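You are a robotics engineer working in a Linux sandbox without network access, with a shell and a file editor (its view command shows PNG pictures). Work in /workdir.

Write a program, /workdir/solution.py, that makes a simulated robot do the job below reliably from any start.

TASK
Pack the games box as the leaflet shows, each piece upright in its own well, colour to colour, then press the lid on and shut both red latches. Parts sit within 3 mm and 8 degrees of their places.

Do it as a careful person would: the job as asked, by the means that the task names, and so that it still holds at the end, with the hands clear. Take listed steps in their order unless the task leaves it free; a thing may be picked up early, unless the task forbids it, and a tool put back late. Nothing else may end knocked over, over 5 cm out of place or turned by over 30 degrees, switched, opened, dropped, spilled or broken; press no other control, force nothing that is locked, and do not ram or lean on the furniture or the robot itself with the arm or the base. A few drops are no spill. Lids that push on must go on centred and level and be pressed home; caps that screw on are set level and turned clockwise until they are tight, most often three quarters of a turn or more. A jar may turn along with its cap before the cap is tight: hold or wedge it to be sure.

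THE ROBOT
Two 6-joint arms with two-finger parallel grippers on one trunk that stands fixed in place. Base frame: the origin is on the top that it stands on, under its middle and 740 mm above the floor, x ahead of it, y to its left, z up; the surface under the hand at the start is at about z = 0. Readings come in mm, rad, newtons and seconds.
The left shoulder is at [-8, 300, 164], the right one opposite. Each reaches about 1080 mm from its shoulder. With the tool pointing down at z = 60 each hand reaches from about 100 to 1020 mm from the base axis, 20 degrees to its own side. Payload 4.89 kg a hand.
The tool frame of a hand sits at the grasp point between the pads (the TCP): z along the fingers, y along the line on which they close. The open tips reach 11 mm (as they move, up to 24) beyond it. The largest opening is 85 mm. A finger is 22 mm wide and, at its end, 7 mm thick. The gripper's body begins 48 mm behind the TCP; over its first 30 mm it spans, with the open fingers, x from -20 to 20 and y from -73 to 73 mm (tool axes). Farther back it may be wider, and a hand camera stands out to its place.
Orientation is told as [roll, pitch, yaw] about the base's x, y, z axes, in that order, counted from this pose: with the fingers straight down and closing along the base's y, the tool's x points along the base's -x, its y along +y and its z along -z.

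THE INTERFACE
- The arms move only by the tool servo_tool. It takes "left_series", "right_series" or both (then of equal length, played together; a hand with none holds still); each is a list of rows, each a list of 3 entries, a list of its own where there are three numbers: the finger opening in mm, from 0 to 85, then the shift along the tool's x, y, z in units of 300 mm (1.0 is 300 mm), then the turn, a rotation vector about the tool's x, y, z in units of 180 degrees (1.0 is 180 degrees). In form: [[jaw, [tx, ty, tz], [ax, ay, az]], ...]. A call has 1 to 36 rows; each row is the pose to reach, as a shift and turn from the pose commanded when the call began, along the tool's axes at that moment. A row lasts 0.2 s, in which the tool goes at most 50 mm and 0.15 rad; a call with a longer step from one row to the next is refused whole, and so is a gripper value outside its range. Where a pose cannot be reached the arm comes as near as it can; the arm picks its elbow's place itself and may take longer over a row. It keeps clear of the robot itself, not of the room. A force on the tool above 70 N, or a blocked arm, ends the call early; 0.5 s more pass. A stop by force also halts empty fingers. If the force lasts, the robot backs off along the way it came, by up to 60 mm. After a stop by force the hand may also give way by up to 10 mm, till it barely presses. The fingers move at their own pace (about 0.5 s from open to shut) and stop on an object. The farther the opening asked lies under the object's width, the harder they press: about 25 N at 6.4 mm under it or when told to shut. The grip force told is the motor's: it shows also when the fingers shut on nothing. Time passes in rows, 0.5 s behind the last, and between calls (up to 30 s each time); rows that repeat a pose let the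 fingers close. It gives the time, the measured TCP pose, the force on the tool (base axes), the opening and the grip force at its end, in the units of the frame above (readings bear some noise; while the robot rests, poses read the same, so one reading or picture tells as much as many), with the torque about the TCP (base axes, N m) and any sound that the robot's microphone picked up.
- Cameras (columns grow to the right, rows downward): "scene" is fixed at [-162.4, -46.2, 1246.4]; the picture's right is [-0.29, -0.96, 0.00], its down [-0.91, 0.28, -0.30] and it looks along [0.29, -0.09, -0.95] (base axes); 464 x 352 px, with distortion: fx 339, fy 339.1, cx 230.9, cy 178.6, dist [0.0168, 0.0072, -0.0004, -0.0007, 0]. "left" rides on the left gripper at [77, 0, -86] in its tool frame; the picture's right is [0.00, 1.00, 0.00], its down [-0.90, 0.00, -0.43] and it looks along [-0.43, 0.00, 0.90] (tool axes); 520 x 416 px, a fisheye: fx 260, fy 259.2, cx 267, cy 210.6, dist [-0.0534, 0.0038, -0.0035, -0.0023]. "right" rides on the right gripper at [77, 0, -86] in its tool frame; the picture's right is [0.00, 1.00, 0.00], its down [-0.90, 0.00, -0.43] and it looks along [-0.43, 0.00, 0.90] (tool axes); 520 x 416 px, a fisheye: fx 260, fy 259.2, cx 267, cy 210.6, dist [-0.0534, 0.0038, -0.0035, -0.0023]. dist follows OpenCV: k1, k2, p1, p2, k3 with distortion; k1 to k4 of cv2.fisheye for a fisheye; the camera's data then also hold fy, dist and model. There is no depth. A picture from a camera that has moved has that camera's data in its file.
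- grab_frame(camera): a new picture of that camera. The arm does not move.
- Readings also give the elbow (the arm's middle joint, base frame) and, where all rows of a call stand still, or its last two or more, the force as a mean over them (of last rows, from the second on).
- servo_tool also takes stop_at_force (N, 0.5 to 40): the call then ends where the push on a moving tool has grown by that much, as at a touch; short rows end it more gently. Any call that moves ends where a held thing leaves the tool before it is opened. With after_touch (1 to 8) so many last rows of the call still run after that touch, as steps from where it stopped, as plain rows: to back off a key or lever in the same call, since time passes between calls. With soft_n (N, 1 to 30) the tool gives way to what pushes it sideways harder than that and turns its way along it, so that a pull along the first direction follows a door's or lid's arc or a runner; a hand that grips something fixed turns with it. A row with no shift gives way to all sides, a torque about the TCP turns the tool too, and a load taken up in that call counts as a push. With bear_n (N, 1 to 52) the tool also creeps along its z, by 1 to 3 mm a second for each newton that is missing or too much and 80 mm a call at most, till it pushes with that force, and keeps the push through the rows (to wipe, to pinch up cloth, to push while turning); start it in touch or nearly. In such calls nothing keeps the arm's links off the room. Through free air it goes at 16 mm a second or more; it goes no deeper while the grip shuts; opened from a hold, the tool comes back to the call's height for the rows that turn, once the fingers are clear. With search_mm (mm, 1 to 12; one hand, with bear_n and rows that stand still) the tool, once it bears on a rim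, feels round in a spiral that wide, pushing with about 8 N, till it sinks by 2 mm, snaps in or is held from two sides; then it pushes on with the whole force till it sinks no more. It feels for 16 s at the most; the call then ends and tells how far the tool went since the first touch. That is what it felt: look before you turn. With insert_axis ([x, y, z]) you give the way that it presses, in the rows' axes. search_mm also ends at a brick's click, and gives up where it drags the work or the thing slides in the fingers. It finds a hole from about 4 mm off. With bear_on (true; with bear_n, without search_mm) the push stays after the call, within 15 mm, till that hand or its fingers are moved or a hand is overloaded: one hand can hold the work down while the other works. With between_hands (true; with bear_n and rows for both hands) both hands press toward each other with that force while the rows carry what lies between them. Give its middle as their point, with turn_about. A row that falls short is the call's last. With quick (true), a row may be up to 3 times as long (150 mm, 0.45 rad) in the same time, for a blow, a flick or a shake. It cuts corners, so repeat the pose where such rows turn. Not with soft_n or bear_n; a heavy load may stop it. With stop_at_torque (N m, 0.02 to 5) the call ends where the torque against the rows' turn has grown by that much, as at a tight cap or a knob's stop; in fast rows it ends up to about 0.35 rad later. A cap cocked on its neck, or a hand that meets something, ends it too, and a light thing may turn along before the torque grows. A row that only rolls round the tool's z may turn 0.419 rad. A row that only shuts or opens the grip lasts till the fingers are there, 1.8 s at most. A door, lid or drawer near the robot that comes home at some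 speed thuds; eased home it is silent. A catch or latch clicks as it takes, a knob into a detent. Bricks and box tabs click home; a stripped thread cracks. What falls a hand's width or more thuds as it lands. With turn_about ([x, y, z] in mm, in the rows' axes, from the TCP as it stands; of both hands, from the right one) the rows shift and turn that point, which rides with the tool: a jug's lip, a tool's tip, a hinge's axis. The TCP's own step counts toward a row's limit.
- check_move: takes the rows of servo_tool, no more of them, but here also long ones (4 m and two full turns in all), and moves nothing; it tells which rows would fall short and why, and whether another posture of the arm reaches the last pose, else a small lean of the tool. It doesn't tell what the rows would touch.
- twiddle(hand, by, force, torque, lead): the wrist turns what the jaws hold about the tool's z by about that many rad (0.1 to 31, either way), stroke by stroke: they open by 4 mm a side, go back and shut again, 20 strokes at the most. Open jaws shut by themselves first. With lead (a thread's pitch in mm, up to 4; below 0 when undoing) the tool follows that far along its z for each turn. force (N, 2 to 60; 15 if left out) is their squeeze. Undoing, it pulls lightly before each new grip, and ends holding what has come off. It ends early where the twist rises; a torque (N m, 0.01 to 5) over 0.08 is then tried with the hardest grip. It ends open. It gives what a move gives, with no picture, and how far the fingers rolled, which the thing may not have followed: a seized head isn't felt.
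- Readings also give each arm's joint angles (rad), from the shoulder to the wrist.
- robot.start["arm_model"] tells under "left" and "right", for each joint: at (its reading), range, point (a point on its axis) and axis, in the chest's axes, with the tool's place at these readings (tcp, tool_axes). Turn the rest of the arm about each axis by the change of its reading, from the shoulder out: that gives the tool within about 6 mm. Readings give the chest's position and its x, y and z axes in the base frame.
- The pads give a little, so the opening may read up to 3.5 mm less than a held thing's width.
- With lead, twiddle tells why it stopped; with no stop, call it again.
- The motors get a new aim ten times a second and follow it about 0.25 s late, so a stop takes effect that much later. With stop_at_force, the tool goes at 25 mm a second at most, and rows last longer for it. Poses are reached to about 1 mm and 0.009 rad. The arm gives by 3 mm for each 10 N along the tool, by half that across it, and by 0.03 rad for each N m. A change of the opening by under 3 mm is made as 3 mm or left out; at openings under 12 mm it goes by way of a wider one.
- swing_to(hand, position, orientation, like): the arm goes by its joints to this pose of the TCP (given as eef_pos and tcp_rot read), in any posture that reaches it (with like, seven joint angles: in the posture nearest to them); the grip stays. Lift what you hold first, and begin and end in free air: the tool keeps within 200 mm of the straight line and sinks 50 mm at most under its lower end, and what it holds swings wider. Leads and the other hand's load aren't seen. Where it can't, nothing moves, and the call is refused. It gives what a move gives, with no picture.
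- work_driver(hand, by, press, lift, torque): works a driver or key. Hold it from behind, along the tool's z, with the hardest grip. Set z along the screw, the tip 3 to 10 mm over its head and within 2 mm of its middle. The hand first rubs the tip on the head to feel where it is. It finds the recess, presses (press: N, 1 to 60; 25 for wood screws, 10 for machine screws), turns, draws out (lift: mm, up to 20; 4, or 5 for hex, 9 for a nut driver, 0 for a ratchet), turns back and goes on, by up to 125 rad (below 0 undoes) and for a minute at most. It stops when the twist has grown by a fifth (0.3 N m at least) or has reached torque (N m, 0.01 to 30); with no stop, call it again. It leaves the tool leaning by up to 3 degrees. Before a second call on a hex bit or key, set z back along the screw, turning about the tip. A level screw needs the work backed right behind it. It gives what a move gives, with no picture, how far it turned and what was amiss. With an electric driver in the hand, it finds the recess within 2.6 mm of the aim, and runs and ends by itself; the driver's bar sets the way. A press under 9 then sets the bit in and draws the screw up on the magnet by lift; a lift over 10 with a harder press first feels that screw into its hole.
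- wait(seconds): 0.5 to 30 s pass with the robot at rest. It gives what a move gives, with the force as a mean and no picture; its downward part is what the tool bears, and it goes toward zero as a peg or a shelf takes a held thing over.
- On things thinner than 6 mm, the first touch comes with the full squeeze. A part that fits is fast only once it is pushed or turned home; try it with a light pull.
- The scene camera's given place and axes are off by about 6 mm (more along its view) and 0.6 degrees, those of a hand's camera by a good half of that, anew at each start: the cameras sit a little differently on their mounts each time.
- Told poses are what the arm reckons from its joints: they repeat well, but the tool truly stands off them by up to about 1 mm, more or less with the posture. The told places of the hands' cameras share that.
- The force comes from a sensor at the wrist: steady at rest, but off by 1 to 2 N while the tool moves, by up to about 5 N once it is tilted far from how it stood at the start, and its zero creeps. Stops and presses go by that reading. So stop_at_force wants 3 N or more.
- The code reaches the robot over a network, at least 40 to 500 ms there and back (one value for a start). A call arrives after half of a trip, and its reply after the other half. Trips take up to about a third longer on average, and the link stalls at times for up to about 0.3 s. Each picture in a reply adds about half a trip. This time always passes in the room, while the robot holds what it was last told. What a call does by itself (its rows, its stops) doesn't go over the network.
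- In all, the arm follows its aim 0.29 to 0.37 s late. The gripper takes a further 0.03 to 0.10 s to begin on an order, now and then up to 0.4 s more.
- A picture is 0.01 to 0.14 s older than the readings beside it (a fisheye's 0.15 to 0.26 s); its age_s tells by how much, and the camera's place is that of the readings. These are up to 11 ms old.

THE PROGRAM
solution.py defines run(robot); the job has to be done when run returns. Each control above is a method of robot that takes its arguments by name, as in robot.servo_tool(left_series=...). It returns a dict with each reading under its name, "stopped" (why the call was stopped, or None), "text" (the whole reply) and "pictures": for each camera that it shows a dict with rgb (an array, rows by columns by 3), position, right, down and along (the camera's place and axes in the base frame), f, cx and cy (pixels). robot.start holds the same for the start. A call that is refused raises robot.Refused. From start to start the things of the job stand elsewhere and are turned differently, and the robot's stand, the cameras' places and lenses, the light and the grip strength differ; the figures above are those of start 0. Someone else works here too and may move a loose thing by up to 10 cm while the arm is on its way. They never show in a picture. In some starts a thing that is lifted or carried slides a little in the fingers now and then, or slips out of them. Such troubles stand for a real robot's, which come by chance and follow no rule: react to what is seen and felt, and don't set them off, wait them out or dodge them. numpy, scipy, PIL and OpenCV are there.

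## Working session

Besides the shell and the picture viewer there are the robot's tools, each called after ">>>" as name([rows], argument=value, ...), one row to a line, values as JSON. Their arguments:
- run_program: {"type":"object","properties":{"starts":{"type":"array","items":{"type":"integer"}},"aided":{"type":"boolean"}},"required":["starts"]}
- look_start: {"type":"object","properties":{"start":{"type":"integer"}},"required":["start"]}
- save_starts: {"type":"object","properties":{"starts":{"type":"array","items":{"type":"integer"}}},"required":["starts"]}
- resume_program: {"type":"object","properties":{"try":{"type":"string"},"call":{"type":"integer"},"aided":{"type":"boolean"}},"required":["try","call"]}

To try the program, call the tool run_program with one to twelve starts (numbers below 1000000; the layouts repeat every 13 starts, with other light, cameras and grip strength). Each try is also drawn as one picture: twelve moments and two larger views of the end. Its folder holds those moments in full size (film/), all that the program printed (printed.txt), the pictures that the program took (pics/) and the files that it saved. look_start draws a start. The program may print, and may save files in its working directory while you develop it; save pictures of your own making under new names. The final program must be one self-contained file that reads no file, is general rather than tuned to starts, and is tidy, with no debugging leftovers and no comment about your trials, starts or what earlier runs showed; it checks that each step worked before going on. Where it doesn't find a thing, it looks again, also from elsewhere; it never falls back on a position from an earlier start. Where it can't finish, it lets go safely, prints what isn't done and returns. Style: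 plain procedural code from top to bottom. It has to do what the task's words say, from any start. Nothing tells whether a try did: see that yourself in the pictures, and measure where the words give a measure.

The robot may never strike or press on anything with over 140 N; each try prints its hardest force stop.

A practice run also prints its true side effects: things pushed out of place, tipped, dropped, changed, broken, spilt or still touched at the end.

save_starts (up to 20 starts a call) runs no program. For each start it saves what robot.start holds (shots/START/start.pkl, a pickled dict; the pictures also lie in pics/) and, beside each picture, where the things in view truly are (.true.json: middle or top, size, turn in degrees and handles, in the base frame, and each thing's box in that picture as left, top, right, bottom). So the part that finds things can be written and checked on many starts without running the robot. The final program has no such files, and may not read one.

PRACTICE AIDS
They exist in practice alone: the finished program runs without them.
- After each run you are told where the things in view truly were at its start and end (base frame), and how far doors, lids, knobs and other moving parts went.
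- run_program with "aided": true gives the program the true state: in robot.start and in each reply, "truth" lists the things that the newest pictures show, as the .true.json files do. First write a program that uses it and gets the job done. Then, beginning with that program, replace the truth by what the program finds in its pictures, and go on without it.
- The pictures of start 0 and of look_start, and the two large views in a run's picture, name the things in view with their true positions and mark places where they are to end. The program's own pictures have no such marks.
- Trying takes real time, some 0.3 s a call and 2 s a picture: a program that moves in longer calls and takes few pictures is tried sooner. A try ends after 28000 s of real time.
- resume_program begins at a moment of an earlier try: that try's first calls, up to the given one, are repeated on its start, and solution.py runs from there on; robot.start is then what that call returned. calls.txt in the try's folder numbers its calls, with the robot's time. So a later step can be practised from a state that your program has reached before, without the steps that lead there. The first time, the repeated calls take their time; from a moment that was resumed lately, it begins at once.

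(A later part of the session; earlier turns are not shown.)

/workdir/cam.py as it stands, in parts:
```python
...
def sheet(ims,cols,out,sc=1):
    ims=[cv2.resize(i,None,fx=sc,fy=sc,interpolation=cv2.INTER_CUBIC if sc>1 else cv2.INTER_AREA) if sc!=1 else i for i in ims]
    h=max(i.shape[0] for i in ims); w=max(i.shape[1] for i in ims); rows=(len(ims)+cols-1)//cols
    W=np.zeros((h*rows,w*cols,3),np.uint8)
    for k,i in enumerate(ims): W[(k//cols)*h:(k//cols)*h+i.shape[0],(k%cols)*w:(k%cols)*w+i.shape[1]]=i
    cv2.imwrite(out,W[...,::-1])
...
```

```bash
cd /workdir && ls && ls src runs && cat src/p1_head.py src/p4_plan.py src/p5_move.py
```

```text
cam.py
e11.py
e12.py
e13.py
e14.py
e15.py
e16.py
explib.py
lay.py
m1.py
m2.py
m3.py
m4.npy
pics
runs
shots
solution.py
src
start0
t1.py
up.py
v
runs:
002_start4
003_start4
004_start4
005_start4
006_start4
007_start4
008_start4
009_start4
010_start4
011_start4
012_start4
013_start4
014_start4
017_start13
018_start13
019_start13
020_start14
020_start15
020_start16
020_start17
020_start18
020_start19
020_start20
020_start21
020_start22
020_start23
020_start24
020_start25

src:
p1_head.py
p4_plan.py
p5_move.py
"""Pack the games box: insert, eleven pieces, lid and both latches.

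Lengths are in mm and angles in degrees, in the robot's base frame. A hand's pose is
[x, y, z, yaw, lean]: the fingers point down, turned by yaw about the vertical and leant about
the line on which they close. A thing's frame is (origin, axes).
"""
import cv2
import numpy as np
from scipy.ndimage import gaussian_filter1d
from scipy.optimize import least_squares
from scipy.spatial.transform import Rotation

# ---------------------------------------------------------------- the robot

SIDE = {"left": 1, "right": -1}
OTHER = {"left": "right", "right": "left"}
BASE = {"left": np.array([60.0, 420.0]), "right": np.array([60.0, -420.0])}
SHOULDER_HEIGHT, ARM_OFFSET, WRIST_LINK, HAND_LENGTH = 164, 134, 100, 242
READY_HEADING, PARK_HEADING, PARK_RADIUS, PARK_HEIGHT = -10, 150, 420, 360
FAR_BOUND = 675

# What is known at the moment: the last readings, the hand at work, the jaw orders, the
# corrections of the camera mounts, the frames of the things seen and what the hand carries.
state = {}


class Setback(Exception):
    """A step did not work out; the caller looks again and has another go."""


# ---------------------------------------------------------------- geometry

def wrap(angle, period=360):
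    return (angle + period / 2) % period - period / 2


def about_z(angle):
    return Rotation.from_euler("z", angle, degrees=True).as_matrix()


def flat_frame(x, y, z, yaw):
    return np.array([x, y, z], float), about_z(yaw)


def yaw_of(frame):
    return np.degrees(np.arctan2(frame[1][1, 0], frame[1][0, 0]))


def to_base(frame, points):
    return frame[0] + np.asarray(points, float) @ frame[1].T


def to_local(frame, points):
    return (np.asarray(points, float) - frame[0]) @ frame[1]


def compose(outer, inner):
    return to_base(outer, inner[0]), outer[1] @ inner[1]


def relative(outer, frame):
    return to_local(outer, frame[0]), outer[1].T @ frame[1]


def tool_axes(poses):
    angles = np.asarray(poses, float)[..., [4, 3]]
    return Rotation.from_euler("yz", angles, degrees=True).as_matrix() * [-1, 1, -1]


def tool_frame(pose):
    return np.array(pose[:3], float), tool_axes(pose)


def shifted(pose, x=0.0, y=0.0, z=0.0):
    return np.asarray(pose, float) + [x, y, z, 0, 0]


def solid(frame, middle, half, radius=0.0):
    """A prism in a frame; its plan is a rectangle with corners of that radius."""
    return to_base(frame, middle), frame[1], np.array(half, float), radius


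def post(x, y, radius, bottom, top):
    return solid(flat_frame(x, y, 0, 0), [0, 0, (bottom + top) / 2],
                 [radius, radius, (top - bottom) / 2], radius)


def distance_to(solids, points):
    """Signed distance from each point to the nearest of the solids."""
    nearest = np.full(points.shape[:-1], 1e3)
    for middle, axes, half, radius in solids:
        q = np.abs((points - middle) @ axes) - half
        x, y, z = q[..., 0] + radius, q[..., 1] + radius, q[..., 2]
        plan = np.hypot(np.maximum(x, 0), np.maximum(y, 0)) + np.minimum(np.maximum(x, y), 0) - radius
        gap = np.hypot(np.maximum(plan, 0), np.maximum(z, 0)) + np.minimum(np.maximum(plan, z), 0)
        nearest = np.minimum(nearest, gap)
    return nearest

# ---------------------------------------------------------------- clearance and routes

def tip_reach(opening):
    """How far the finger tips stand beyond the grasp point."""
    return np.sqrt(57.15 ** 2 - (opening / 2 - 5.4) ** 2) - 32.5


def hand_balls(opening):
    """Balls [x, y, z, radius] in the tool frame that cover fingers, body and camera."""
    tip, inner = tip_reach(opening), opening / 2
    balls = [[0, 0, -105, 42], [0, 0, -145, 42], [0, 0, -190, 42], [55, 0, -120, 25]]
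    for s in (-1, 1):
        balls += [[x, s * (inner + 4), tip - back, 4] for x in (-7, 7) for back in (4, 12, 20, 28)]
        balls += [[x, s * (inner + out), tip - back, radius] for x in (-6, 6)
                  for out, back, radius in ((7, 35, 7), (13, 46, 11), (22, 52, 9))]
        balls += [[0, s * 18, -70, 22], [0, s * 50, -68, 16], [0, s * 50, -88, 19], [82, s * 10, -102, 22]]
    return np.array(balls, float)


def arm_directions(hand, wrists):
    """Heading of the arm's plane for these wrist places, and the unit vectors out and inward."""
    offset = wrists[..., :2] - BASE[hand]
    swing = np.arcsin(np.minimum(ARM_OFFSET / np.linalg.norm(offset, axis=-1), 1))
    heading = np.arctan2(offset[..., 1], offset[..., 0]) + SIDE[hand] * swing
    c, s, zero = np.cos(heading), np.sin(heading), np.zeros_like(heading)
    return np.degrees(heading), np.stack([c, s, zero], -1), SIDE[hand] * np.stack([s, -c, zero], -1)


def fixed_solids(hand):
    """Arm bases, the other arm where it is parked, the camera mast and what lies beyond the table."""
    other = OTHER[hand]
    outward = about_z(SIDE[other] * PARK_HEADING)
    shoulder = BASE[other] - SIDE[other] * ARM_OFFSET * outward[:2, 1]
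    elbow = BASE[other] - 75 * outward[:2, 0]
    origin = flat_frame(0, 0, 0, 0)
    return [post(*BASE[hand], 76, 0, 100), post(*BASE[other], 76, 0, 235), post(*shoulder, 75, 100, 680),
            post(*(shoulder + elbow - BASE[other]), 65, 300, 680), post(*elbow, 80, 480, 680),
            post(0, 0, 46, 0, 45), post(-10, 0, 28, 0, 500), solid(origin, [-12, 0, 80], [68, 22, 36], 10),
            solid(origin, [FAR_BOUND + 100, 0, 500], [100, 1500, 600])]


def clearance(hand, poses, opening, solids, load=None):
    """For each pose, the mm to spare towards the solids, the robot and the ends of its reach."""
    poses = np.atleast_2d(poses)
    axes = tool_axes(poses)
    wrists = poses[:, :3] - HAND_LENGTH * axes[:, :, 2]
    _, out, inward = arm_directions(hand, wrists)
    link = SIDE[hand] * np.cross(inward, axes[:, :, 2])
    link /= np.linalg.norm(link, axis=1, keepdims=True)
    joint = wrists - WRIST_LINK * link
    shoulder = np.append(BASE[hand], SHOULDER_HEIGHT)
    span = np.linalg.norm(joint - ARM_OFFSET * inward - shoulder, axis=1)
    roll = np.degrees(np.arccos(np.clip(-(axes[:, :, 0] * link).sum(1), -1, 1)))
    reach = np.min([815 - span, span - 152, np.linalg.norm(wrists[:, :2] - BASE[hand], axis=1) - 188,
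                    5 * (172 - roll)], axis=0)

    balls = hand_balls(opening) if load is None else np.vstack([hand_balls(opening), load])
    points = poses[:, None, :3] + np.einsum("nij,kj->nki", axes, balls[:, :3])
    solids = solids + fixed_solids(hand)
    room = (distance_to(solids, points) - balls[:, 3]).min(1)
    arm = np.stack([wrists, joint, joint - 50 * link, joint - 125 * inward, joint - 175 * inward], 1)
    arm_room = distance_to(solids, arm).min(1) - 52

    away = points - shoulder
    ahead, across = (away * out[:, None]).sum(2), (away * inward[:, None]).sum(2)
    own = np.hypot(np.hypot(ahead, np.minimum(away[..., 2], 0)), np.maximum(np.abs(across - 70) - 85, 0))
    own_room = (own - 62 - balls[:, 3]).min(1)
    return np.min([reach, room, arm_room, own_room], axis=0)


def unwound(hand, pose):
    """The same pose, with the yaw that the wrist reaches without passing its stop."""
    pose = np.array(pose, float)
    heading = arm_directions(hand, pose[:3] - HAND_LENGTH * tool_axes(pose)[:, 2])[0]
    pose[3] = heading + wrap(pose[3] - heading)
    return pose


def in_steps(corners, step, turn=7.5):
    """Poses along the straight lines through the corners, in steps no longer than given."""
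    poses = []
    for a, b in zip(corners[:-1], corners[1:]):
        count = int(np.ceil(max(np.linalg.norm((b - a)[:3]) / step, np.linalg.norm((b - a)[3:]) / turn, 1)))
        poses += [a + (b - a) * k / count for k in range(1, count + 1)]
    return np.array(poses)


def routes(hand, start, goal, heights):
    """Ways up, across and down again: straight, or round the arm's base at various distances."""
    ends = np.array([start[:2], goal[:2]]) - BASE[hand]
    radii, angles = np.hypot(*ends.T), np.arctan2(ends[:, 1], ends[:, 0])
    count = int(np.ceil(max(np.hypot(np.ptp(radii), radii.max() * np.ptp(angles)) / 36,
                            np.linalg.norm((goal - start)[3:]) / 7.4, 1)))
    t = np.linspace(0, 1, count + 1)
    for height in sorted({max(height, start[2], goal[2]) for height in heights}):
        for bulge in (None, 0, 40, -60, 90, -150):
            across = start + t[:, None] * (goal - start)
            across[:, 2] = height
            if bulge is not None:
                radius = np.interp(t, [0, 1], radii) + bulge * np.sin(np.pi * t)
                angle = np.interp(t, [0, 1], angles)
                across[:, :2] = BASE[hand] + radius[:, None] * np.c_[np.cos(angle), np.sin(angle)]
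            rise = [start, across[0]] if height > start[2] + 8 else [start]
            sink = [across[-1], goal] if height > goal[2] + 8 else [goal]
            yield in_steps([*rise, *across[:-1], across[-1] if len(sink) > 1 else goal, *sink], 44)


def best_route(hand, start, goal, opening, solids, load=None, heights=(0, 130, 200, 280, PARK_HEIGHT)):
    """The first route that is as clear as can be asked for, else the clearest; and its room."""
    start, goal = unwound(hand, start), unwound(hand, goal)
    wanted = min(18, clearance(hand, [start, goal], opening, solids, load).min() - 1)
    best = (None, -np.inf)
    for route in routes(hand, start, goal, heights):
        room = clearance(hand, in_steps([start, *route], 20), opening, solids, load).min() - wanted
        if room >= 0:
            return route, room + wanted
        if room + wanted > best[1]:
            best = (route, room + wanted)
    return best

# ---------------------------------------------------------------- moving

def measured_frame(hand):
    reading = state["reading"]
    axes = Rotation.from_euler("xyz", reading[hand + "_tcp_rot"]).as_matrix() * [-1, 1, -1]
    return np.array(reading[hand + "_eef_pos"], float), axes


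def measured_pose(hand):
    place, axes = measured_frame(hand)
    yaw = np.degrees(np.arctan2(-axes[0, 1], axes[1, 1]))
    return unwound(hand, [*place, yaw, np.degrees(np.arctan2(axes[2, 0], -axes[2, 2]))])


def measured_width(hand):
    return state["reading"][hand + "_width"]


def measured_force(hand):
    return np.array(state["reading"][hand + "_wrist_force"], float)


def rows_for(hand, poses):
    place, axes = measured_frame(hand)
    shifts = (poses[:, :3] - place) @ axes / 300
    turns = Rotation.from_matrix(axes.T @ tool_axes(poses)).as_rotvec() / np.pi
    return [[state["jaw"][hand], shift.tolist(), turn.tolist()] for shift, turn in zip(shifts, turns)]


def play(robot, hand, poses, **options):
    """Run through the poses, one a row. Returns why the robot stopped early, or None."""
    poses = np.atleast_2d(poses)
    while len(poses):
        turned = np.abs(poses[:36, 3:] - poses[0, 3:]).sum(1) > 165
        count = np.argmax(turned) if turned.any() else 36
        state["reading"] = robot.servo_tool(**{hand + "_series": rows_for(hand, poses[:count])}, **options)
        if state["reading"]["stopped"]:
            return state["reading"]["stopped"]
        poses = poses[count:]
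    return None


def slide(robot, hand, goal, step=30, **options):
    """Go straight to a pose nearby."""
    start = measured_pose(hand)
    goal = np.array(goal, float)
    goal[3] = start[3] + wrap(goal[3] - start[3])
    return play(robot, hand, in_steps([start, goal], step), **options)


def settle(robot, hand, goal, tolerance=0.35, tries=4):
    """Creep up on a pose: the joints stick a little, so one move seldom lands exactly."""
    for _ in range(tries):
        miss = measured_pose(hand) - goal
        if np.hypot(miss[0], miss[1]) < tolerance and abs(miss[2]) < 1 and abs(wrap(miss[3])) < 0.6:
            return
        slide(robot, hand, goal)


def set_jaw(robot, hand, opening):
    state["jaw"][hand] = float(opening)
    still = [state["jaw"][hand], [0, 0, 0], [0, 0, 0]]
    state["reading"] = robot.servo_tool(**{hand + "_series": [still, still]})


def travel(robot, hand, goal, opening=None, **route_options):
    """Go to a pose by a clear route, with what the hand carries."""
    if opening is not None:
        state["jaw"][hand] = float(opening)
    width = max(state["jaw"][hand], measured_width(hand))
    route, room = best_route(hand, measured_pose(hand), goal, width, obstacles(), carried_balls(), **route_options)
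    if room < -6:
        raise Setback("no clear route")
    stopped = play(robot, hand, np.vstack([route, route[-1]]))
    if stopped or np.linalg.norm(measured_pose(hand)[:3] - goal[:3]) > 6:
        raise Setback(f"the {hand} hand did not arrive: {stopped}")


def sweep_pose(hand, heading):
    """The drawn-in pose of an arm that points this far to its own side."""
    place = about_z(SIDE[hand] * heading) @ [PARK_RADIUS, -SIDE[hand] * ARM_OFFSET, 0]
    return np.array([*(place[:2] + BASE[hand]), PARK_HEIGHT, SIDE[hand] * heading, 0])


def use_hand(robot, hand):
    """Only one arm is over the table at a time; the other waits behind its base."""
    if state["hand"] == hand:
        return
    other = OTHER[hand]
    heading = max(SIDE[other] * arm_directions(other, measured_pose(other)[:3])[0], READY_HEADING)
    travel(robot, other, sweep_pose(other, heading))
    sweeps = {other: (heading, PARK_HEADING)}
    if state["hand"] is not None:
        sweeps[hand] = (PARK_HEADING, READY_HEADING)
    series = {name + "_series": rows_for(name, np.array([sweep_pose(name, h) for h in np.linspace(*ends, 28)]))
              for name, ends in sweeps.items()}
    state["reading"] = robot.servo_tool(**series)
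    state["hand"] = hand
    if state["reading"]["stopped"]:
        raise Setback("the arms could not change places")
```

```bash
cd /workdir && cat e15.py && cat cam.py && cat m2.py && cat lay.py
```

```text
import pickle,time
np.set_printoptions(suppress=True)
W={}
def obstacles(): return list(W.values())
def carried_balls(): return None
SH=[]
def snap(robot,h,tag):
    g=robot.grab_frame(camera=h); p,R=measured_frame(h)
    SH.append(dict(pic=g['pictures'][h],p=p,R=R,tag=tag,hand=h,width=measured_width(h),truth=g.get('truth')))
    pickle.dump(SH,open('shots.pkl','wb')); return g['truth']
def find(T,name,near=None):
    c=[t for t in T if t['name']==name]
    if near is not None: c.sort(key=lambda t:np.hypot(t['centre'][0]-near[0],t['centre'][1]-near[1]))
    return c[0] if c else None
def show(tag,h,goal=None):
    r=state['reading']; m=measured_pose(h)
    print(tag,np.round(m,2),'' if goal is None else np.round(m-goal,2)[:3],'w',r[h+'_width'],r[h+'_gripper_force'],'F',r[h+'_wrist_force'],(r['stopped'] or '')[:20],r.get('heard',''),r['clock'])
def brief(t): return t and (t['centre'],t['yaw'],t['tilt'],t['foot_top_z'])

SURVEY={'left':[(160,-180,-90),(400,-120,0),(390,300,0)],'right':[(160,170,90),(420,60,0),(460,-300,0)]}
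def run(robot):
    try: work(robot)
    except Exception as e: print('EXC',repr(e))
def work(robot):
    state.update(reading=robot.start,hand=None,jaw=dict(left=85.,right=85.))
    A=[]
    for h in ('left','right'):
        use_hand(robot,h)
        for x,y,yaw in SURVEY[h]:
            travel(robot,h,np.array([x,y,320,yaw,15.]),heights=[0]); A+=snap(robot,h,'survey')
    t=find(A[::-1],'wooden insert')
    base=arm_directions(h,np.array(t['centre']))[0]
    for dy in (0,-120,120):
        travel(robot,h,np.array([*t['centre'][:2],125,base+dy,0]),heights=[0]); snap(robot,h,'cal')
    b=find(A[::-1],'games box')
    if b:
        yaw=base+wrap(b['yaw']+90-base,180)
        travel(robot,h,np.array([*(b['centre']+about_z(yaw)[:,0]*50)[:2],170,yaw,0]),heights=[280]); snap(robot,h,'box')
    h='left'; use_hand(robot,h)
    l=find(A[::-1],'games box lid')
    for yaw in (-90,0):
        g=np.array([*(l['centre']+about_z(yaw)[:,0]*50)[:2],170,yaw,0]); travel(robot,h,g,heights=[280 if yaw else 0]); snap(robot,h,'lid')
    print(state['reading']['clock'])
import numpy as np, cv2, pickle
def axes(pic): return np.array([pic['right'],pic['down'],pic['along']],float)
def project(pic,P):
    q=(np.asarray(P,float)-pic['position'])@axes(pic).T
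    r=np.hypot(q[...,0],q[...,1])+1e-9; t=np.arctan2(r,q[...,2]); k=pic['dist']; t2=t*t
    d=t*(1+t2*(k[0]+t2*(k[1]+t2*(k[2]+t2*k[3]))))/r
    return np.stack([pic['f']*d*q[...,0]+pic['cx'],pic['fy']*d*q[...,1]+pic['cy']],-1)
def rays(pic,uv):
    uv=np.asarray(uv,float); x=(uv[...,0]-pic['cx'])/pic['f']; y=(uv[...,1]-pic['cy'])/pic['fy']
    d=np.hypot(x,y)+1e-9; t=d.copy(); k=pic['dist']
    for _ in range(8):
        t2=t*t; t=d/(1+t2*(k[0]+t2*(k[1]+t2*(k[2]+t2*k[3]))))
    s=np.sin(t)/d
    return np.stack([x*s,y*s,np.cos(t)],-1)@axes(pic)
def onz(pic,uv,z):
    r=rays(pic,uv); return pic['position']+r*((z-pic['position'][2])/r[...,2:3])
def plane(pic,o,ex,ey,w,h,res):
    xs=np.arange(-w,w+1e-6,res); ys=np.arange(h,-h-1e-6,-res)
    P=np.array(o,float)+xs[None,:,None]*np.array(ex,float)+ys[:,None,None]*np.array(ey,float)
    uv=project(pic,P).astype(np.float32)
    return cv2.remap(pic['rgb'],uv[...,0],uv[...,1],cv2.INTER_CUBIC)
def grid(im,w,h,res,step=10):
    im=im.copy()
    for x in range(-int(w//step)*step,int(w)+1,step):
        for y in range(-int(h//step)*step,int(h)+1,step):
            u,v=int(round((x+w)/res)),int(round((h-y)/res))
            cv2.drawMarker(im,(u,v),(0,255,255) if x and y else (255,0,255),cv2.MARKER_CROSS,5 if (x%50 or y%50) else 11,1)
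    return im
def sheet(ims,cols,out,sc=1):
    ims=[cv2.resize(i,None,fx=sc,fy=sc,interpolation=cv2.INTER_CUBIC if sc>1 else cv2.INTER_AREA) if sc!=1 else i for i in ims]
    h=max(i.shape[0] for i in ims); w=max(i.shape[1] for i in ims); rows=(len(ims)+cols-1)//cols
    W=np.zeros((h*rows,w*cols,3),np.uint8)
    for k,i in enumerate(ims): W[(k//cols)*h:(k//cols)*h+i.shape[0],(k%cols)*w:(k%cols)*w+i.shape[1]]=i
    cv2.imwrite(out,W[...,::-1])
from scipy.spatial.transform import Rotation as Rot
def corr(pic,m):
    A=axes(pic); q=dict(pic); q['position']=pic['position']+m[:3]@A
    B=Rot.from_rotvec(m[3:6]).as_matrix().T@A
    q['right'],q['down'],q['along']=B; return q
from cam import *
from scipy.optimize import least_squares
from scipy.spatial.transform import Rotation as Rot
from scipy.ndimage import gaussian_filter1d
S=pickle.load(open('runs/004_start4/shots.pkl','rb'))
def corr(pic,m):
    A=axes(pic); q=dict(pic); q['position']=pic['position']+m[:3]@A
    B=Rot.from_rotvec(m[3:6]).as_matrix().T@A
    q['right'],q['down'],q['along']=B; return q
names=['red','yellow','green','blue','orange','purple','timer','shaker']
geo=dict(red=[-67,-48,11,15.2],yellow=[-22.3,-48,11,15.2],green=[22.3,-48,11,15.2],blue=[67,-48,11,15.2],orange=[-45.5,0,14,18.2],purple=[45.5,0,14,18.2],timer=[-70,46,12.7],shaker=[68,44,17.7],dieA=[-83,0,11.8,11.8],dieB=[83,0,11.8,11.8],card=[-3,45,32,8.8])
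col=dict(red=(150,40,40),yellow=(170,135,30),green=(40,110,50),blue=(40,60,130),orange=(170,90,30),purple=(85,45,120))
keys=list(geo); g0=np.concatenate([geo[k] for k in keys]).astype(float)
def model(g):
    P=[];N=[];W=[];i=0
    for k in keys:
        v=g[i:i+len(geo[k])]; i+=len(geo[k])
        if k in names:
            t=np.linspace(0,2*np.pi,32,endpoint=False); n=np.c_[np.cos(t),np.sin(t)]
            P.append(v[:2]+v[2]*n);N.append(n);W.append(np.ones((32,3))/3)
            if k in col:
                w=np.log([150,120,80])-np.log(col[k]); w-=w.mean(); w/=np.linalg.norm(w)
                P.append(v[:2]+v[3]*n);N.append(n);W.append(np.tile(w,(32,1)))
        else:
            for n in np.array([[1,0],[-1,0],[0,1],[0,-1]]):
                t=np.linspace(-.7,.7,8)[:,None]*n[::-1]+n
                P.append(v[:2]+t*v[2:4]);N.append(np.tile(n,(8,1)));W.append(np.ones((8,3))/3)
    return np.vstack(P),np.vstack(N),np.vstack(W)
def world(P,x):
    c,s=np.cos(x[2]),np.sin(x[2]); return np.c_[P@np.array([[c,s],[-s,c]])+x[:2],np.full(len(P),x[3])]
idx=[1,2,3,4,5,7,8,9,6]
x=np.r_[np.zeros(6),492,-285,np.radians(-53.7),16,g0,np.zeros(3*len(idx))]
ng=len(g0)
def cam(j,x):
    q=corr(S[idx[j]]['pic'],x[:6]); q['position']=q['position']+x[10+ng+3*j:13+ng+3*j]; return q
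for it,rng in enumerate((6,4,3,2,2,2,2)):
    obs=[]
    P,N,W=model(x[10:10+ng])
    for j,i in enumerate(idx):
        q=cam(j,x); T=np.c_[-N[:,1],N[:,0]]
        u=project(q,world(P,x[6:10])); t=project(q,world(P+.1*T,x[6:10]))-u; nn=project(q,world(P+.1*N,x[6:10]))-u
        n=np.c_[t[:,1],-t[:,0]]; n/=np.linalg.norm(n,axis=1)[:,None]; n*=np.sign((n*nn).sum(1))[:,None]
        s=np.arange(-rng-1,rng+1.01,.25); uv=(u[:,None]+s[None,:,None]*n[:,None]).astype(np.float32)
        im=S[i]['pic']['rgb'].astype(np.float32)
        pr=cv2.remap(im,uv[...,0],uv[...,1],cv2.INTER_CUBIC)
        lum=W.sum(1)>.5
        f=np.where(lum[:,None],pr.mean(2)/(pr.mean(2).max(1,keepdims=True)+5),(np.log(np.maximum(pr,0)+20)*W[:,None]).sum(2))
        d=gaussian_filter1d(f,2.5,axis=1,order=1,mode='nearest')*4
        k=d[:,4:-4].argmax(1)+4; r=np.arange(len(k)); a,b,c=d[r,k-1],d[r,k],d[r,k+1]
        off=s[k]+.25*np.clip(.5*(a-c)/(a-2*b+c-1e-9),-1,1)
        ok=(b>.06)&(b>=a)&(b>=c)&(pr.mean(2).max(1)>70)
        obs.append((u+off[:,None]*n,n,ok,np.clip(b/.15,0,1)))
    def res(x):
        P,N,W=model(x[10:10+ng]); Q=world(P,x[6:10])
        out=[(((project(cam(j,x),Q)-o[0])*o[1]).sum(1)*o[3])[o[2]] for j,o in enumerate(obs)]
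        g=x[10:10+ng]
        return np.concatenate(out+[x[:3]/30,x[3:6]*5,(g-g0)*(.05 if it>1 else 5),x[10+ng:]*1.0,[10*(g[16]+g[20]),10*(g[17]+g[21]),10*(g[17]-g[21])]])
    r=least_squares(res,x,loss='soft_l1',f_scale=.3,x_scale='jac'); x=r.x
    print(it,np.round(x[:3],2),np.round(np.degrees(x[3:6]),2),np.round(x[6:8],2),np.degrees(x[8]).round(2),x[9].round(2),np.median(abs(r.fun)).round(3),len(r.fun))
i=10
for k in keys: print(k,x[i:i+len(geo[k])].round(2)); i+=len(geo[k])
print(x[10+ng:].reshape(-1,3).round(2))
np.save('m4.npy',x)
import json,glob,numpy as np
def layout(s):
    T=[]
    for f in glob.glob(f'shots/{s}/pics/000_*.true.json'):
        for t in json.load(open(f))['things']:
            if not any(t['name']==u['name'] and t['centre']==u['centre'] for u in T): T.append(t)
    return T
if __name__=='__main__':
  for s in range(13):
    T=layout(s); o=[]
    for t in T:
        n=t['name'].replace('games box','B').replace('wooden ','').replace('counter ','').replace('sand ','').replace('dice ','').replace(' pack','')
        if 'latch' in n: continue
        o.append('%s(%d,%d%s)'%(n,t['centre'][0],t['centre'][1],',%d'%t['yaw'] if n[0] in 'Bic' else ''))
    print(s,' '.join(sorted(o)))
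```

```bash
cd /workdir && python lay.py && python -c "
import numpy as np; np.set_printoptions(suppress=True,precision=2); print(np.load('m4.npy'))
import pickle
S=pickle.load(open('runs/020_start14/shots.pkl','rb'))
print(S[0]['pic'].keys()); print({k:v for k,v in S[0]['pic'].items() if k!='rgb'})
for t in S[0]['truth'][:5]: print(t)
"; cat e13.py
```

```text
0 B leaflet(582,119,-90) B lid(313,409,-172) B(200,97,108) card(427,-19,151) cedar block(385,-770,98) die(225,-390) die(40,-155) insert(491,-269,-37) pawn(209,-344) pawn(236,-115) pawn(246,-205) pawn(411,100) shaker(225,-286) timer(363,-37) tub(164,-329) tub(179,-178)
1 B leaflet(586,175,-90) B lid(312,436,-177) B(225,89,9) card(157,-259,-57) die(234,-136) die(89,-295) insert(533,-212,-177) pawn(140,-202) pawn(339,-105) pawn(451,-35) pawn(72,-239) shaker(295,-203) timer(389,279) tub(159,-134) tub(429,24)
2 B leaflet(580,139,-88) B lid(292,464,-178) B(255,159,-90) card(407,96,16) die(392,204) die(6,-243) insert(559,-199,-20) pawn(235,-184) pawn(242,-110) pawn(53,63) pawn(76,-187) shaker(36,-81) timer(176,-10) tub(188,-71) tub(389,-19)
3 B leaflet(571,98,-90) B lid(298,349,180) B(251,45,-92) card(204,-400,-84) die(264,-389) die(365,-145) insert(517,-343,-164) pawn(-11,-267) pawn(141,-142) pawn(202,-305) pawn(397,-71) shaker(292,-209) tennis ball(304,-488) timer(242,-195) tub(28,-109) tub(33,-182)
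4 B leaflet(564,172,-90) B lid(310,425,-178) B(276,120,-90) card(43,-230,-86) die(29,-132) die(96,138) insert(530,-213,-55) pawn(144,-49) pawn(200,-73) pawn(231,-183) pawn(66,-42) shaker(342,-121) timer(404,145) tub(273,-268) tub(94,87)
5 B leaflet(581,150,-89) B lid(306,464,-180) B(263,160,-92) card(287,-23,9) die(142,-37) die(363,-180) insert(542,-217,-99) pawn(107,92) pawn(35,-99) pawn(445,114) shaker(369,-83) tennis ball(343,-380) timer(-31,-221) tub(257,-183) tub(393,144)
6 B leaflet(549,158,-91) B lid(281,408,-179) B(303,182,-180) card(208,-115,108) die(180,-253) die(365,-219) insert(535,-228,143) pawn(141,-142) pawn(207,3) pawn(284,-120) pawn(55,-105) shaker(292,-14) timer(382,5) tub(66,-197) tub(86,21)
7 B leaflet(578,172,-90) B lid(317,462,176) B(304,222,170) card(332,-128,-81) die(211,-103) die(297,-213) insert(485,-189,-165) pawn(231,-201) pawn(232,81) pawn(236,-250) pawn(334,-40) shaker(162,-235) timer(195,7) tub(272,-32) tub(379,-15)
8 B leaflet(569,100,-90) B lid(299,368,-174) B(318,-19,0) card(188,-198,-10) die(145,-28) die(198,-149) insert(493,-254,80) pawn(197,-323) pawn(198,-395) pawn(49,-235) pawn(94,-107) shaker(31,-90) timer(213,109) tub(262,-248) tub(304,-329)
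9 B leaflet(584,170,-90) B lid(309,451,-178) B(275,146,-90) card(182,-97,-139) die(190,-342) die(422,-16) insert(505,-211,-150) pawn(173,-158) pawn(208,-212) pawn(230,-299) pawn(365,-29) shaker(138,-9) timer(422,118) tub(142,-243) tub(263,-129)
10 B leaflet(585,89,-90) B lid(311,321,-176) B(286,15,-88) card(232,-176,84) die(155,-16) die(432,-90) insert(461,-321,-81) pawn(100,-163) pawn(203,-373) pawn(263,-245) pawn(58,-69) shaker(312,-207) timer(13,-233) tub(283,-334) tub(426,-22)
11 B leaflet(580,185,-89) B lid(328,395,-178) B(293,90,-90) card(135,16,113) die(269,-133) die(282,-270) insert(435,-205,-91) pawn(109,-147) pawn(159,-62) pawn(224,-113) pawn(23,-176) shaker(303,-195) tennis ball(244,-417) timer(205,-301) tub(172,-158) tub(446,-15)
12 B leaflet(586,223,-90) B lid(298,426,-177) B(268,121,-89) card(415,117,168) die(151,-141) die(228,-264) insert(448,-201,-89) pawn(114,-208) pawn(161,-368) pawn(290,-110) pawn(418,46) shaker(221,-92) timer(88,149) tub(163,-193) tub(341,-107)
[   1.8    -1.25    2.93   -0.      0.     -0.    491.86 -284.62   -0.94
   14.05  -66.06  -47.1    10.45   14.91  -22.04  -46.98   10.71   15.01
   22.02  -47.     10.46   14.78   66.15  -46.97   10.33   14.89  -45.08
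    0.     13.66   18.01   45.08   -0.     13.43   17.98  -70.18   45.02
   12.67   66.02   44.19   17.67  -82.09   -0.02   11.71   11.7    82.02
    0.08   11.68   11.69   -4.11   45.07   31.85    8.81   -0.12    0.15
   -0.16    0.04   -0.1     0.03   -0.18   -0.07   -0.07   -0.17    0.28
    0.13    0.2    -0.14    0.2     0.03   -0.05   -0.27   -0.04   -0.23
   -0.04    0.05   -0.03   -0.01    0.2     0.3     0.16]
dict_keys(['position', 'right', 'down', 'along', 'f', 'cx', 'cy', 'fy', 'dist', 'model', 'age_s', 'rgb'])
{'position': array([ 159.1, -127. ,  423. ]), 'right': array([ 1., -0., -0.]), 'down': array([-0.  , -0.98,  0.18]), 'along': array([-0.  , -0.18, -0.98]), 'f': 260.0, 'cx': 267.0, 'cy': 210.6, 'fy': 259.2, 'dist': array([-0.05,  0.  , -0.  , -0.  ]), 'model': 'fisheye', 'age_s': 0.223}
{'name': 'games box', 'centre': [225.0, 89.0, 29.0], 'size': [260.0, 184.0, 58.0], 'yaw': 9.0, 'tilt': 0, 'foot_top_z': [0.0, 58.0]}
{'name': 'wooden insert', 'centre': [533.0, -212.0, 19.0], 'size': [209.0, 140.0, 38.0], 'yaw': -177.0, 'tilt': 0, 'foot_top_z': [0.0, 38.0]}
{'name': 'pawn', 'centre': [140.0, -202.0, 20.0], 'size': [20.0, 20.0, 41.0], 'yaw': -179.0, 'tilt': 0, 'foot_top_z': [0.0, 41.0]}
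{'name': 'pawn', 'centre': [451.0, -35.0, 20.0], 'size': [20.0, 20.0, 41.0], 'yaw': 92.0, 'tilt': 0, 'foot_top_z': [0.0, 41.0]}
{'name': 'pawn', 'centre': [72.0, -239.0, 20.0], 'size': [20.0, 20.0, 41.0], 'yaw': -100.0, 'tilt': 0, 'foot_top_z': [0.0, 41.0]}
import pickle,time
np.set_printoptions(suppress=True)
W={}
def obstacles(): return list(W.values())
def carried_balls(): return None
SH=[]
def snap(robot,h,tag):
    g=robot.grab_frame(camera=h); p,R=measured_frame(h)
    SH.append(dict(pic=g['pictures'][h],p=p,R=R,tag=tag,hand=h,width=measured_width(h),truth=g.get('truth')))
    pickle.dump(SH,open('shots.pkl','wb')); return g['truth']
def find(T,name,near=None):
    c=[t for t in T if t['name']==name]
    if near is not None: c.sort(key=lambda t:np.hypot(t['centre'][0]-near[0],t['centre'][1]-near[1]))
    return c[0] if c else None
def show(tag,h,goal=None):
    r=state['reading']; m=measured_pose(h)
    print(tag,np.round(m,2),'' if goal is None else np.round(m-goal,2)[:3],'w',r[h+'_width'],r[h+'_gripper_force'],'F',r[h+'_wrist_force'],(r['stopped'] or '')[:20],r.get('heard',''),r['clock'])
def brief(t): return t and (t['centre'],t['yaw'],t['tilt'],t['foot_top_z'])
def run(robot):
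    state.update(reading=robot.start,hand='right',jaw=dict(left=85.,right=85.))
    h='right'
    ins=flat_frame(276,120,18,-90)
    for name,c,w,tips,well,py,offs in (('pawn',(231,-183),14,15,(-66,-47),0,(2.5,1.5,0)),('dice shaker',(342,-121),34,22,(66,44),-180,(2.5,1.5,0)),('counter tub',(273,-268),27,18,(-45,0),90,(2.5,1.5,0)),('sand timer',(404,145),24,22,(-70,45),180,(0,)),('die',(96,138),22,14,(-82,0),90,(2.5,1.5,0))):
        yaw=-3 if name=='die' else (-90 if name=='sand timer' else 0)
        if name=='die': yaw=177
        g=np.array([*c,100,yaw,0]); travel(robot,h,g,opening=w+22,heights=[130]); snap(robot,h,name+' hover')
        g[2]=tips+tip_reach(w); slide(robot,h,g); settle(robot,h,g); show(name,h,g); z0=measured_pose(h)[2]
        set_jaw(robot,h,0); show('closed',h)
        p=to_base(ins,[*well,0]); b=np.array([p[0],p[1],z0+18+35,py,0])
        slide(robot,h,shifted(g,z=90)); snap(robot,h,name+' held')
        travel(robot,h,b,heights=[130]); T=snap(robot,h,name+' over'); print(brief(find(T,name,p)))
        for o in offs:
            b1=shifted(b,y=o); b1[2]=z0+18+4; slide(robot,h,b1); settle(robot,h,b1); show(' above %.1f'%o,h,b1)
            b1[2]=z0+2; slide(robot,h,b1,step=1.2,stop_at_force=3); show(' stop',h,b1); print('    bottom',measured_pose(h)[2]-z0,brief(find(state['reading']['truth'],name,p)),brief(find(state['reading']['truth'],'wooden insert')))
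            if o: slide(robot,h,shifted(b1,z=22))
        set_jaw(robot,h,w+10); slide(robot,h,shifted(b,z=10)); T=snap(robot,h,name+' placed'); print(brief(find(T,name,p)))
```

```bash
cd /workdir && python -c "
from cam import *
S=pickle.load(open('runs/020_start14/shots.pkl','rb'))
sheet([s['pic']['rgb'] for s in S],3,'v/a.png')
"
```

```text
(no output)
```

View /workdir/v/a.png

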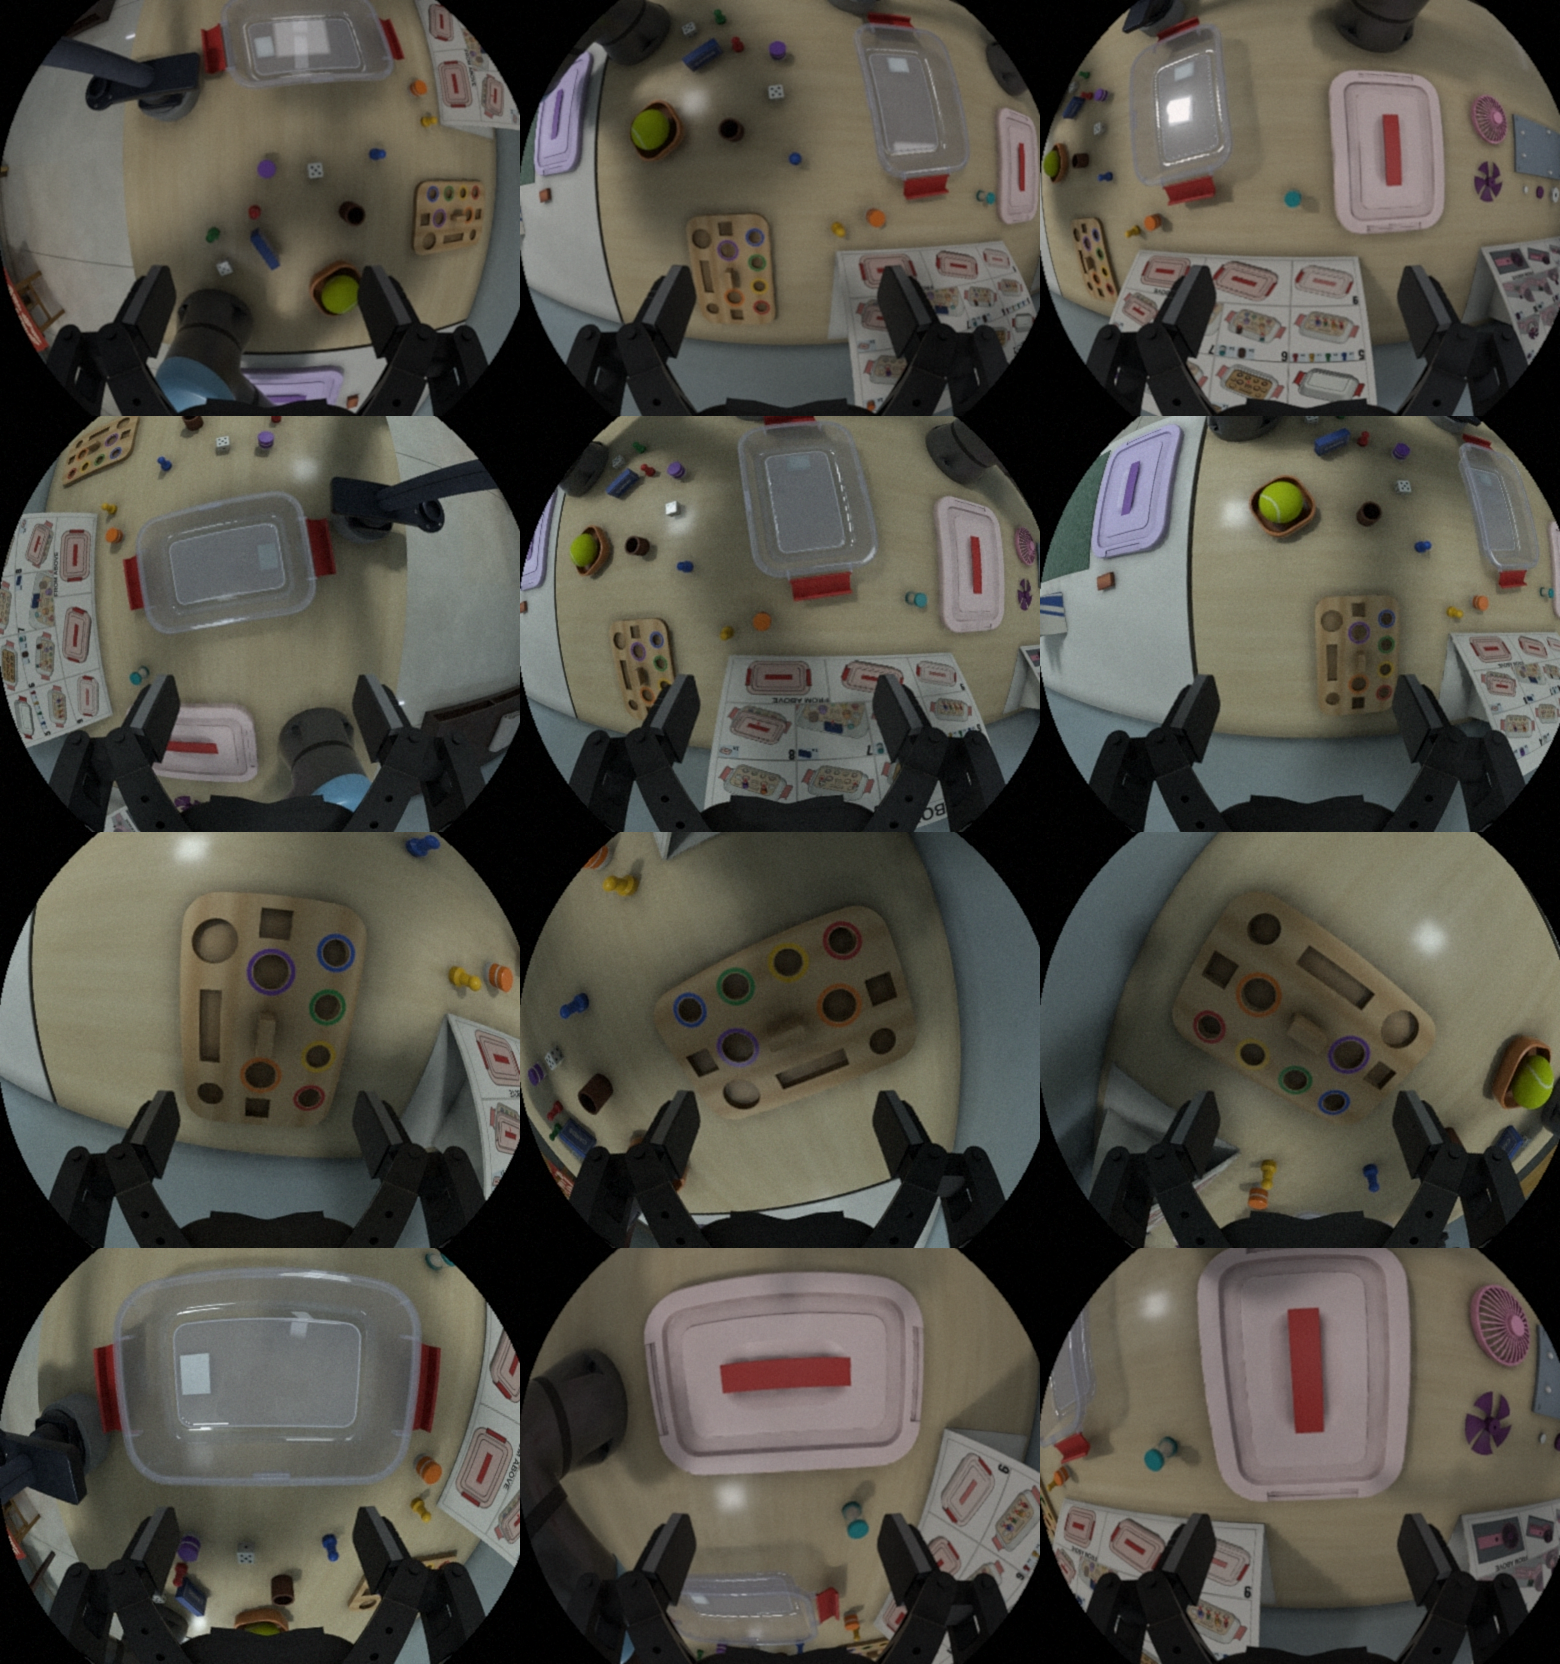

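```bash
cd /workdir && cat > ds.py <<'EOF'
import pickle,glob,numpy as np
D={}
for f in sorted(glob.glob('runs/019_start13/shots.pkl')+glob.glob('runs/020_start*/shots.pkl')):
    D[int(f.split('start')[1].split('/')[0])]=pickle.load(open(f,'rb'))
def truth(s):
    T=[]
    for sh in D[s]:
        for t in sh['truth']:
            if not any(t['name']==u['name'] and np.hypot(t['centre'][0]-u['centre'][0],t['centre'][1]-u['centre'][1])<3 for u in T): T.append(t)
    return T
EOF
python -c "
from cam import *
from ds import *
sheet([D[s][0]['pic']['rgb'] for s in D],4,'v/a.png')
"
```

```text
(no output)
```

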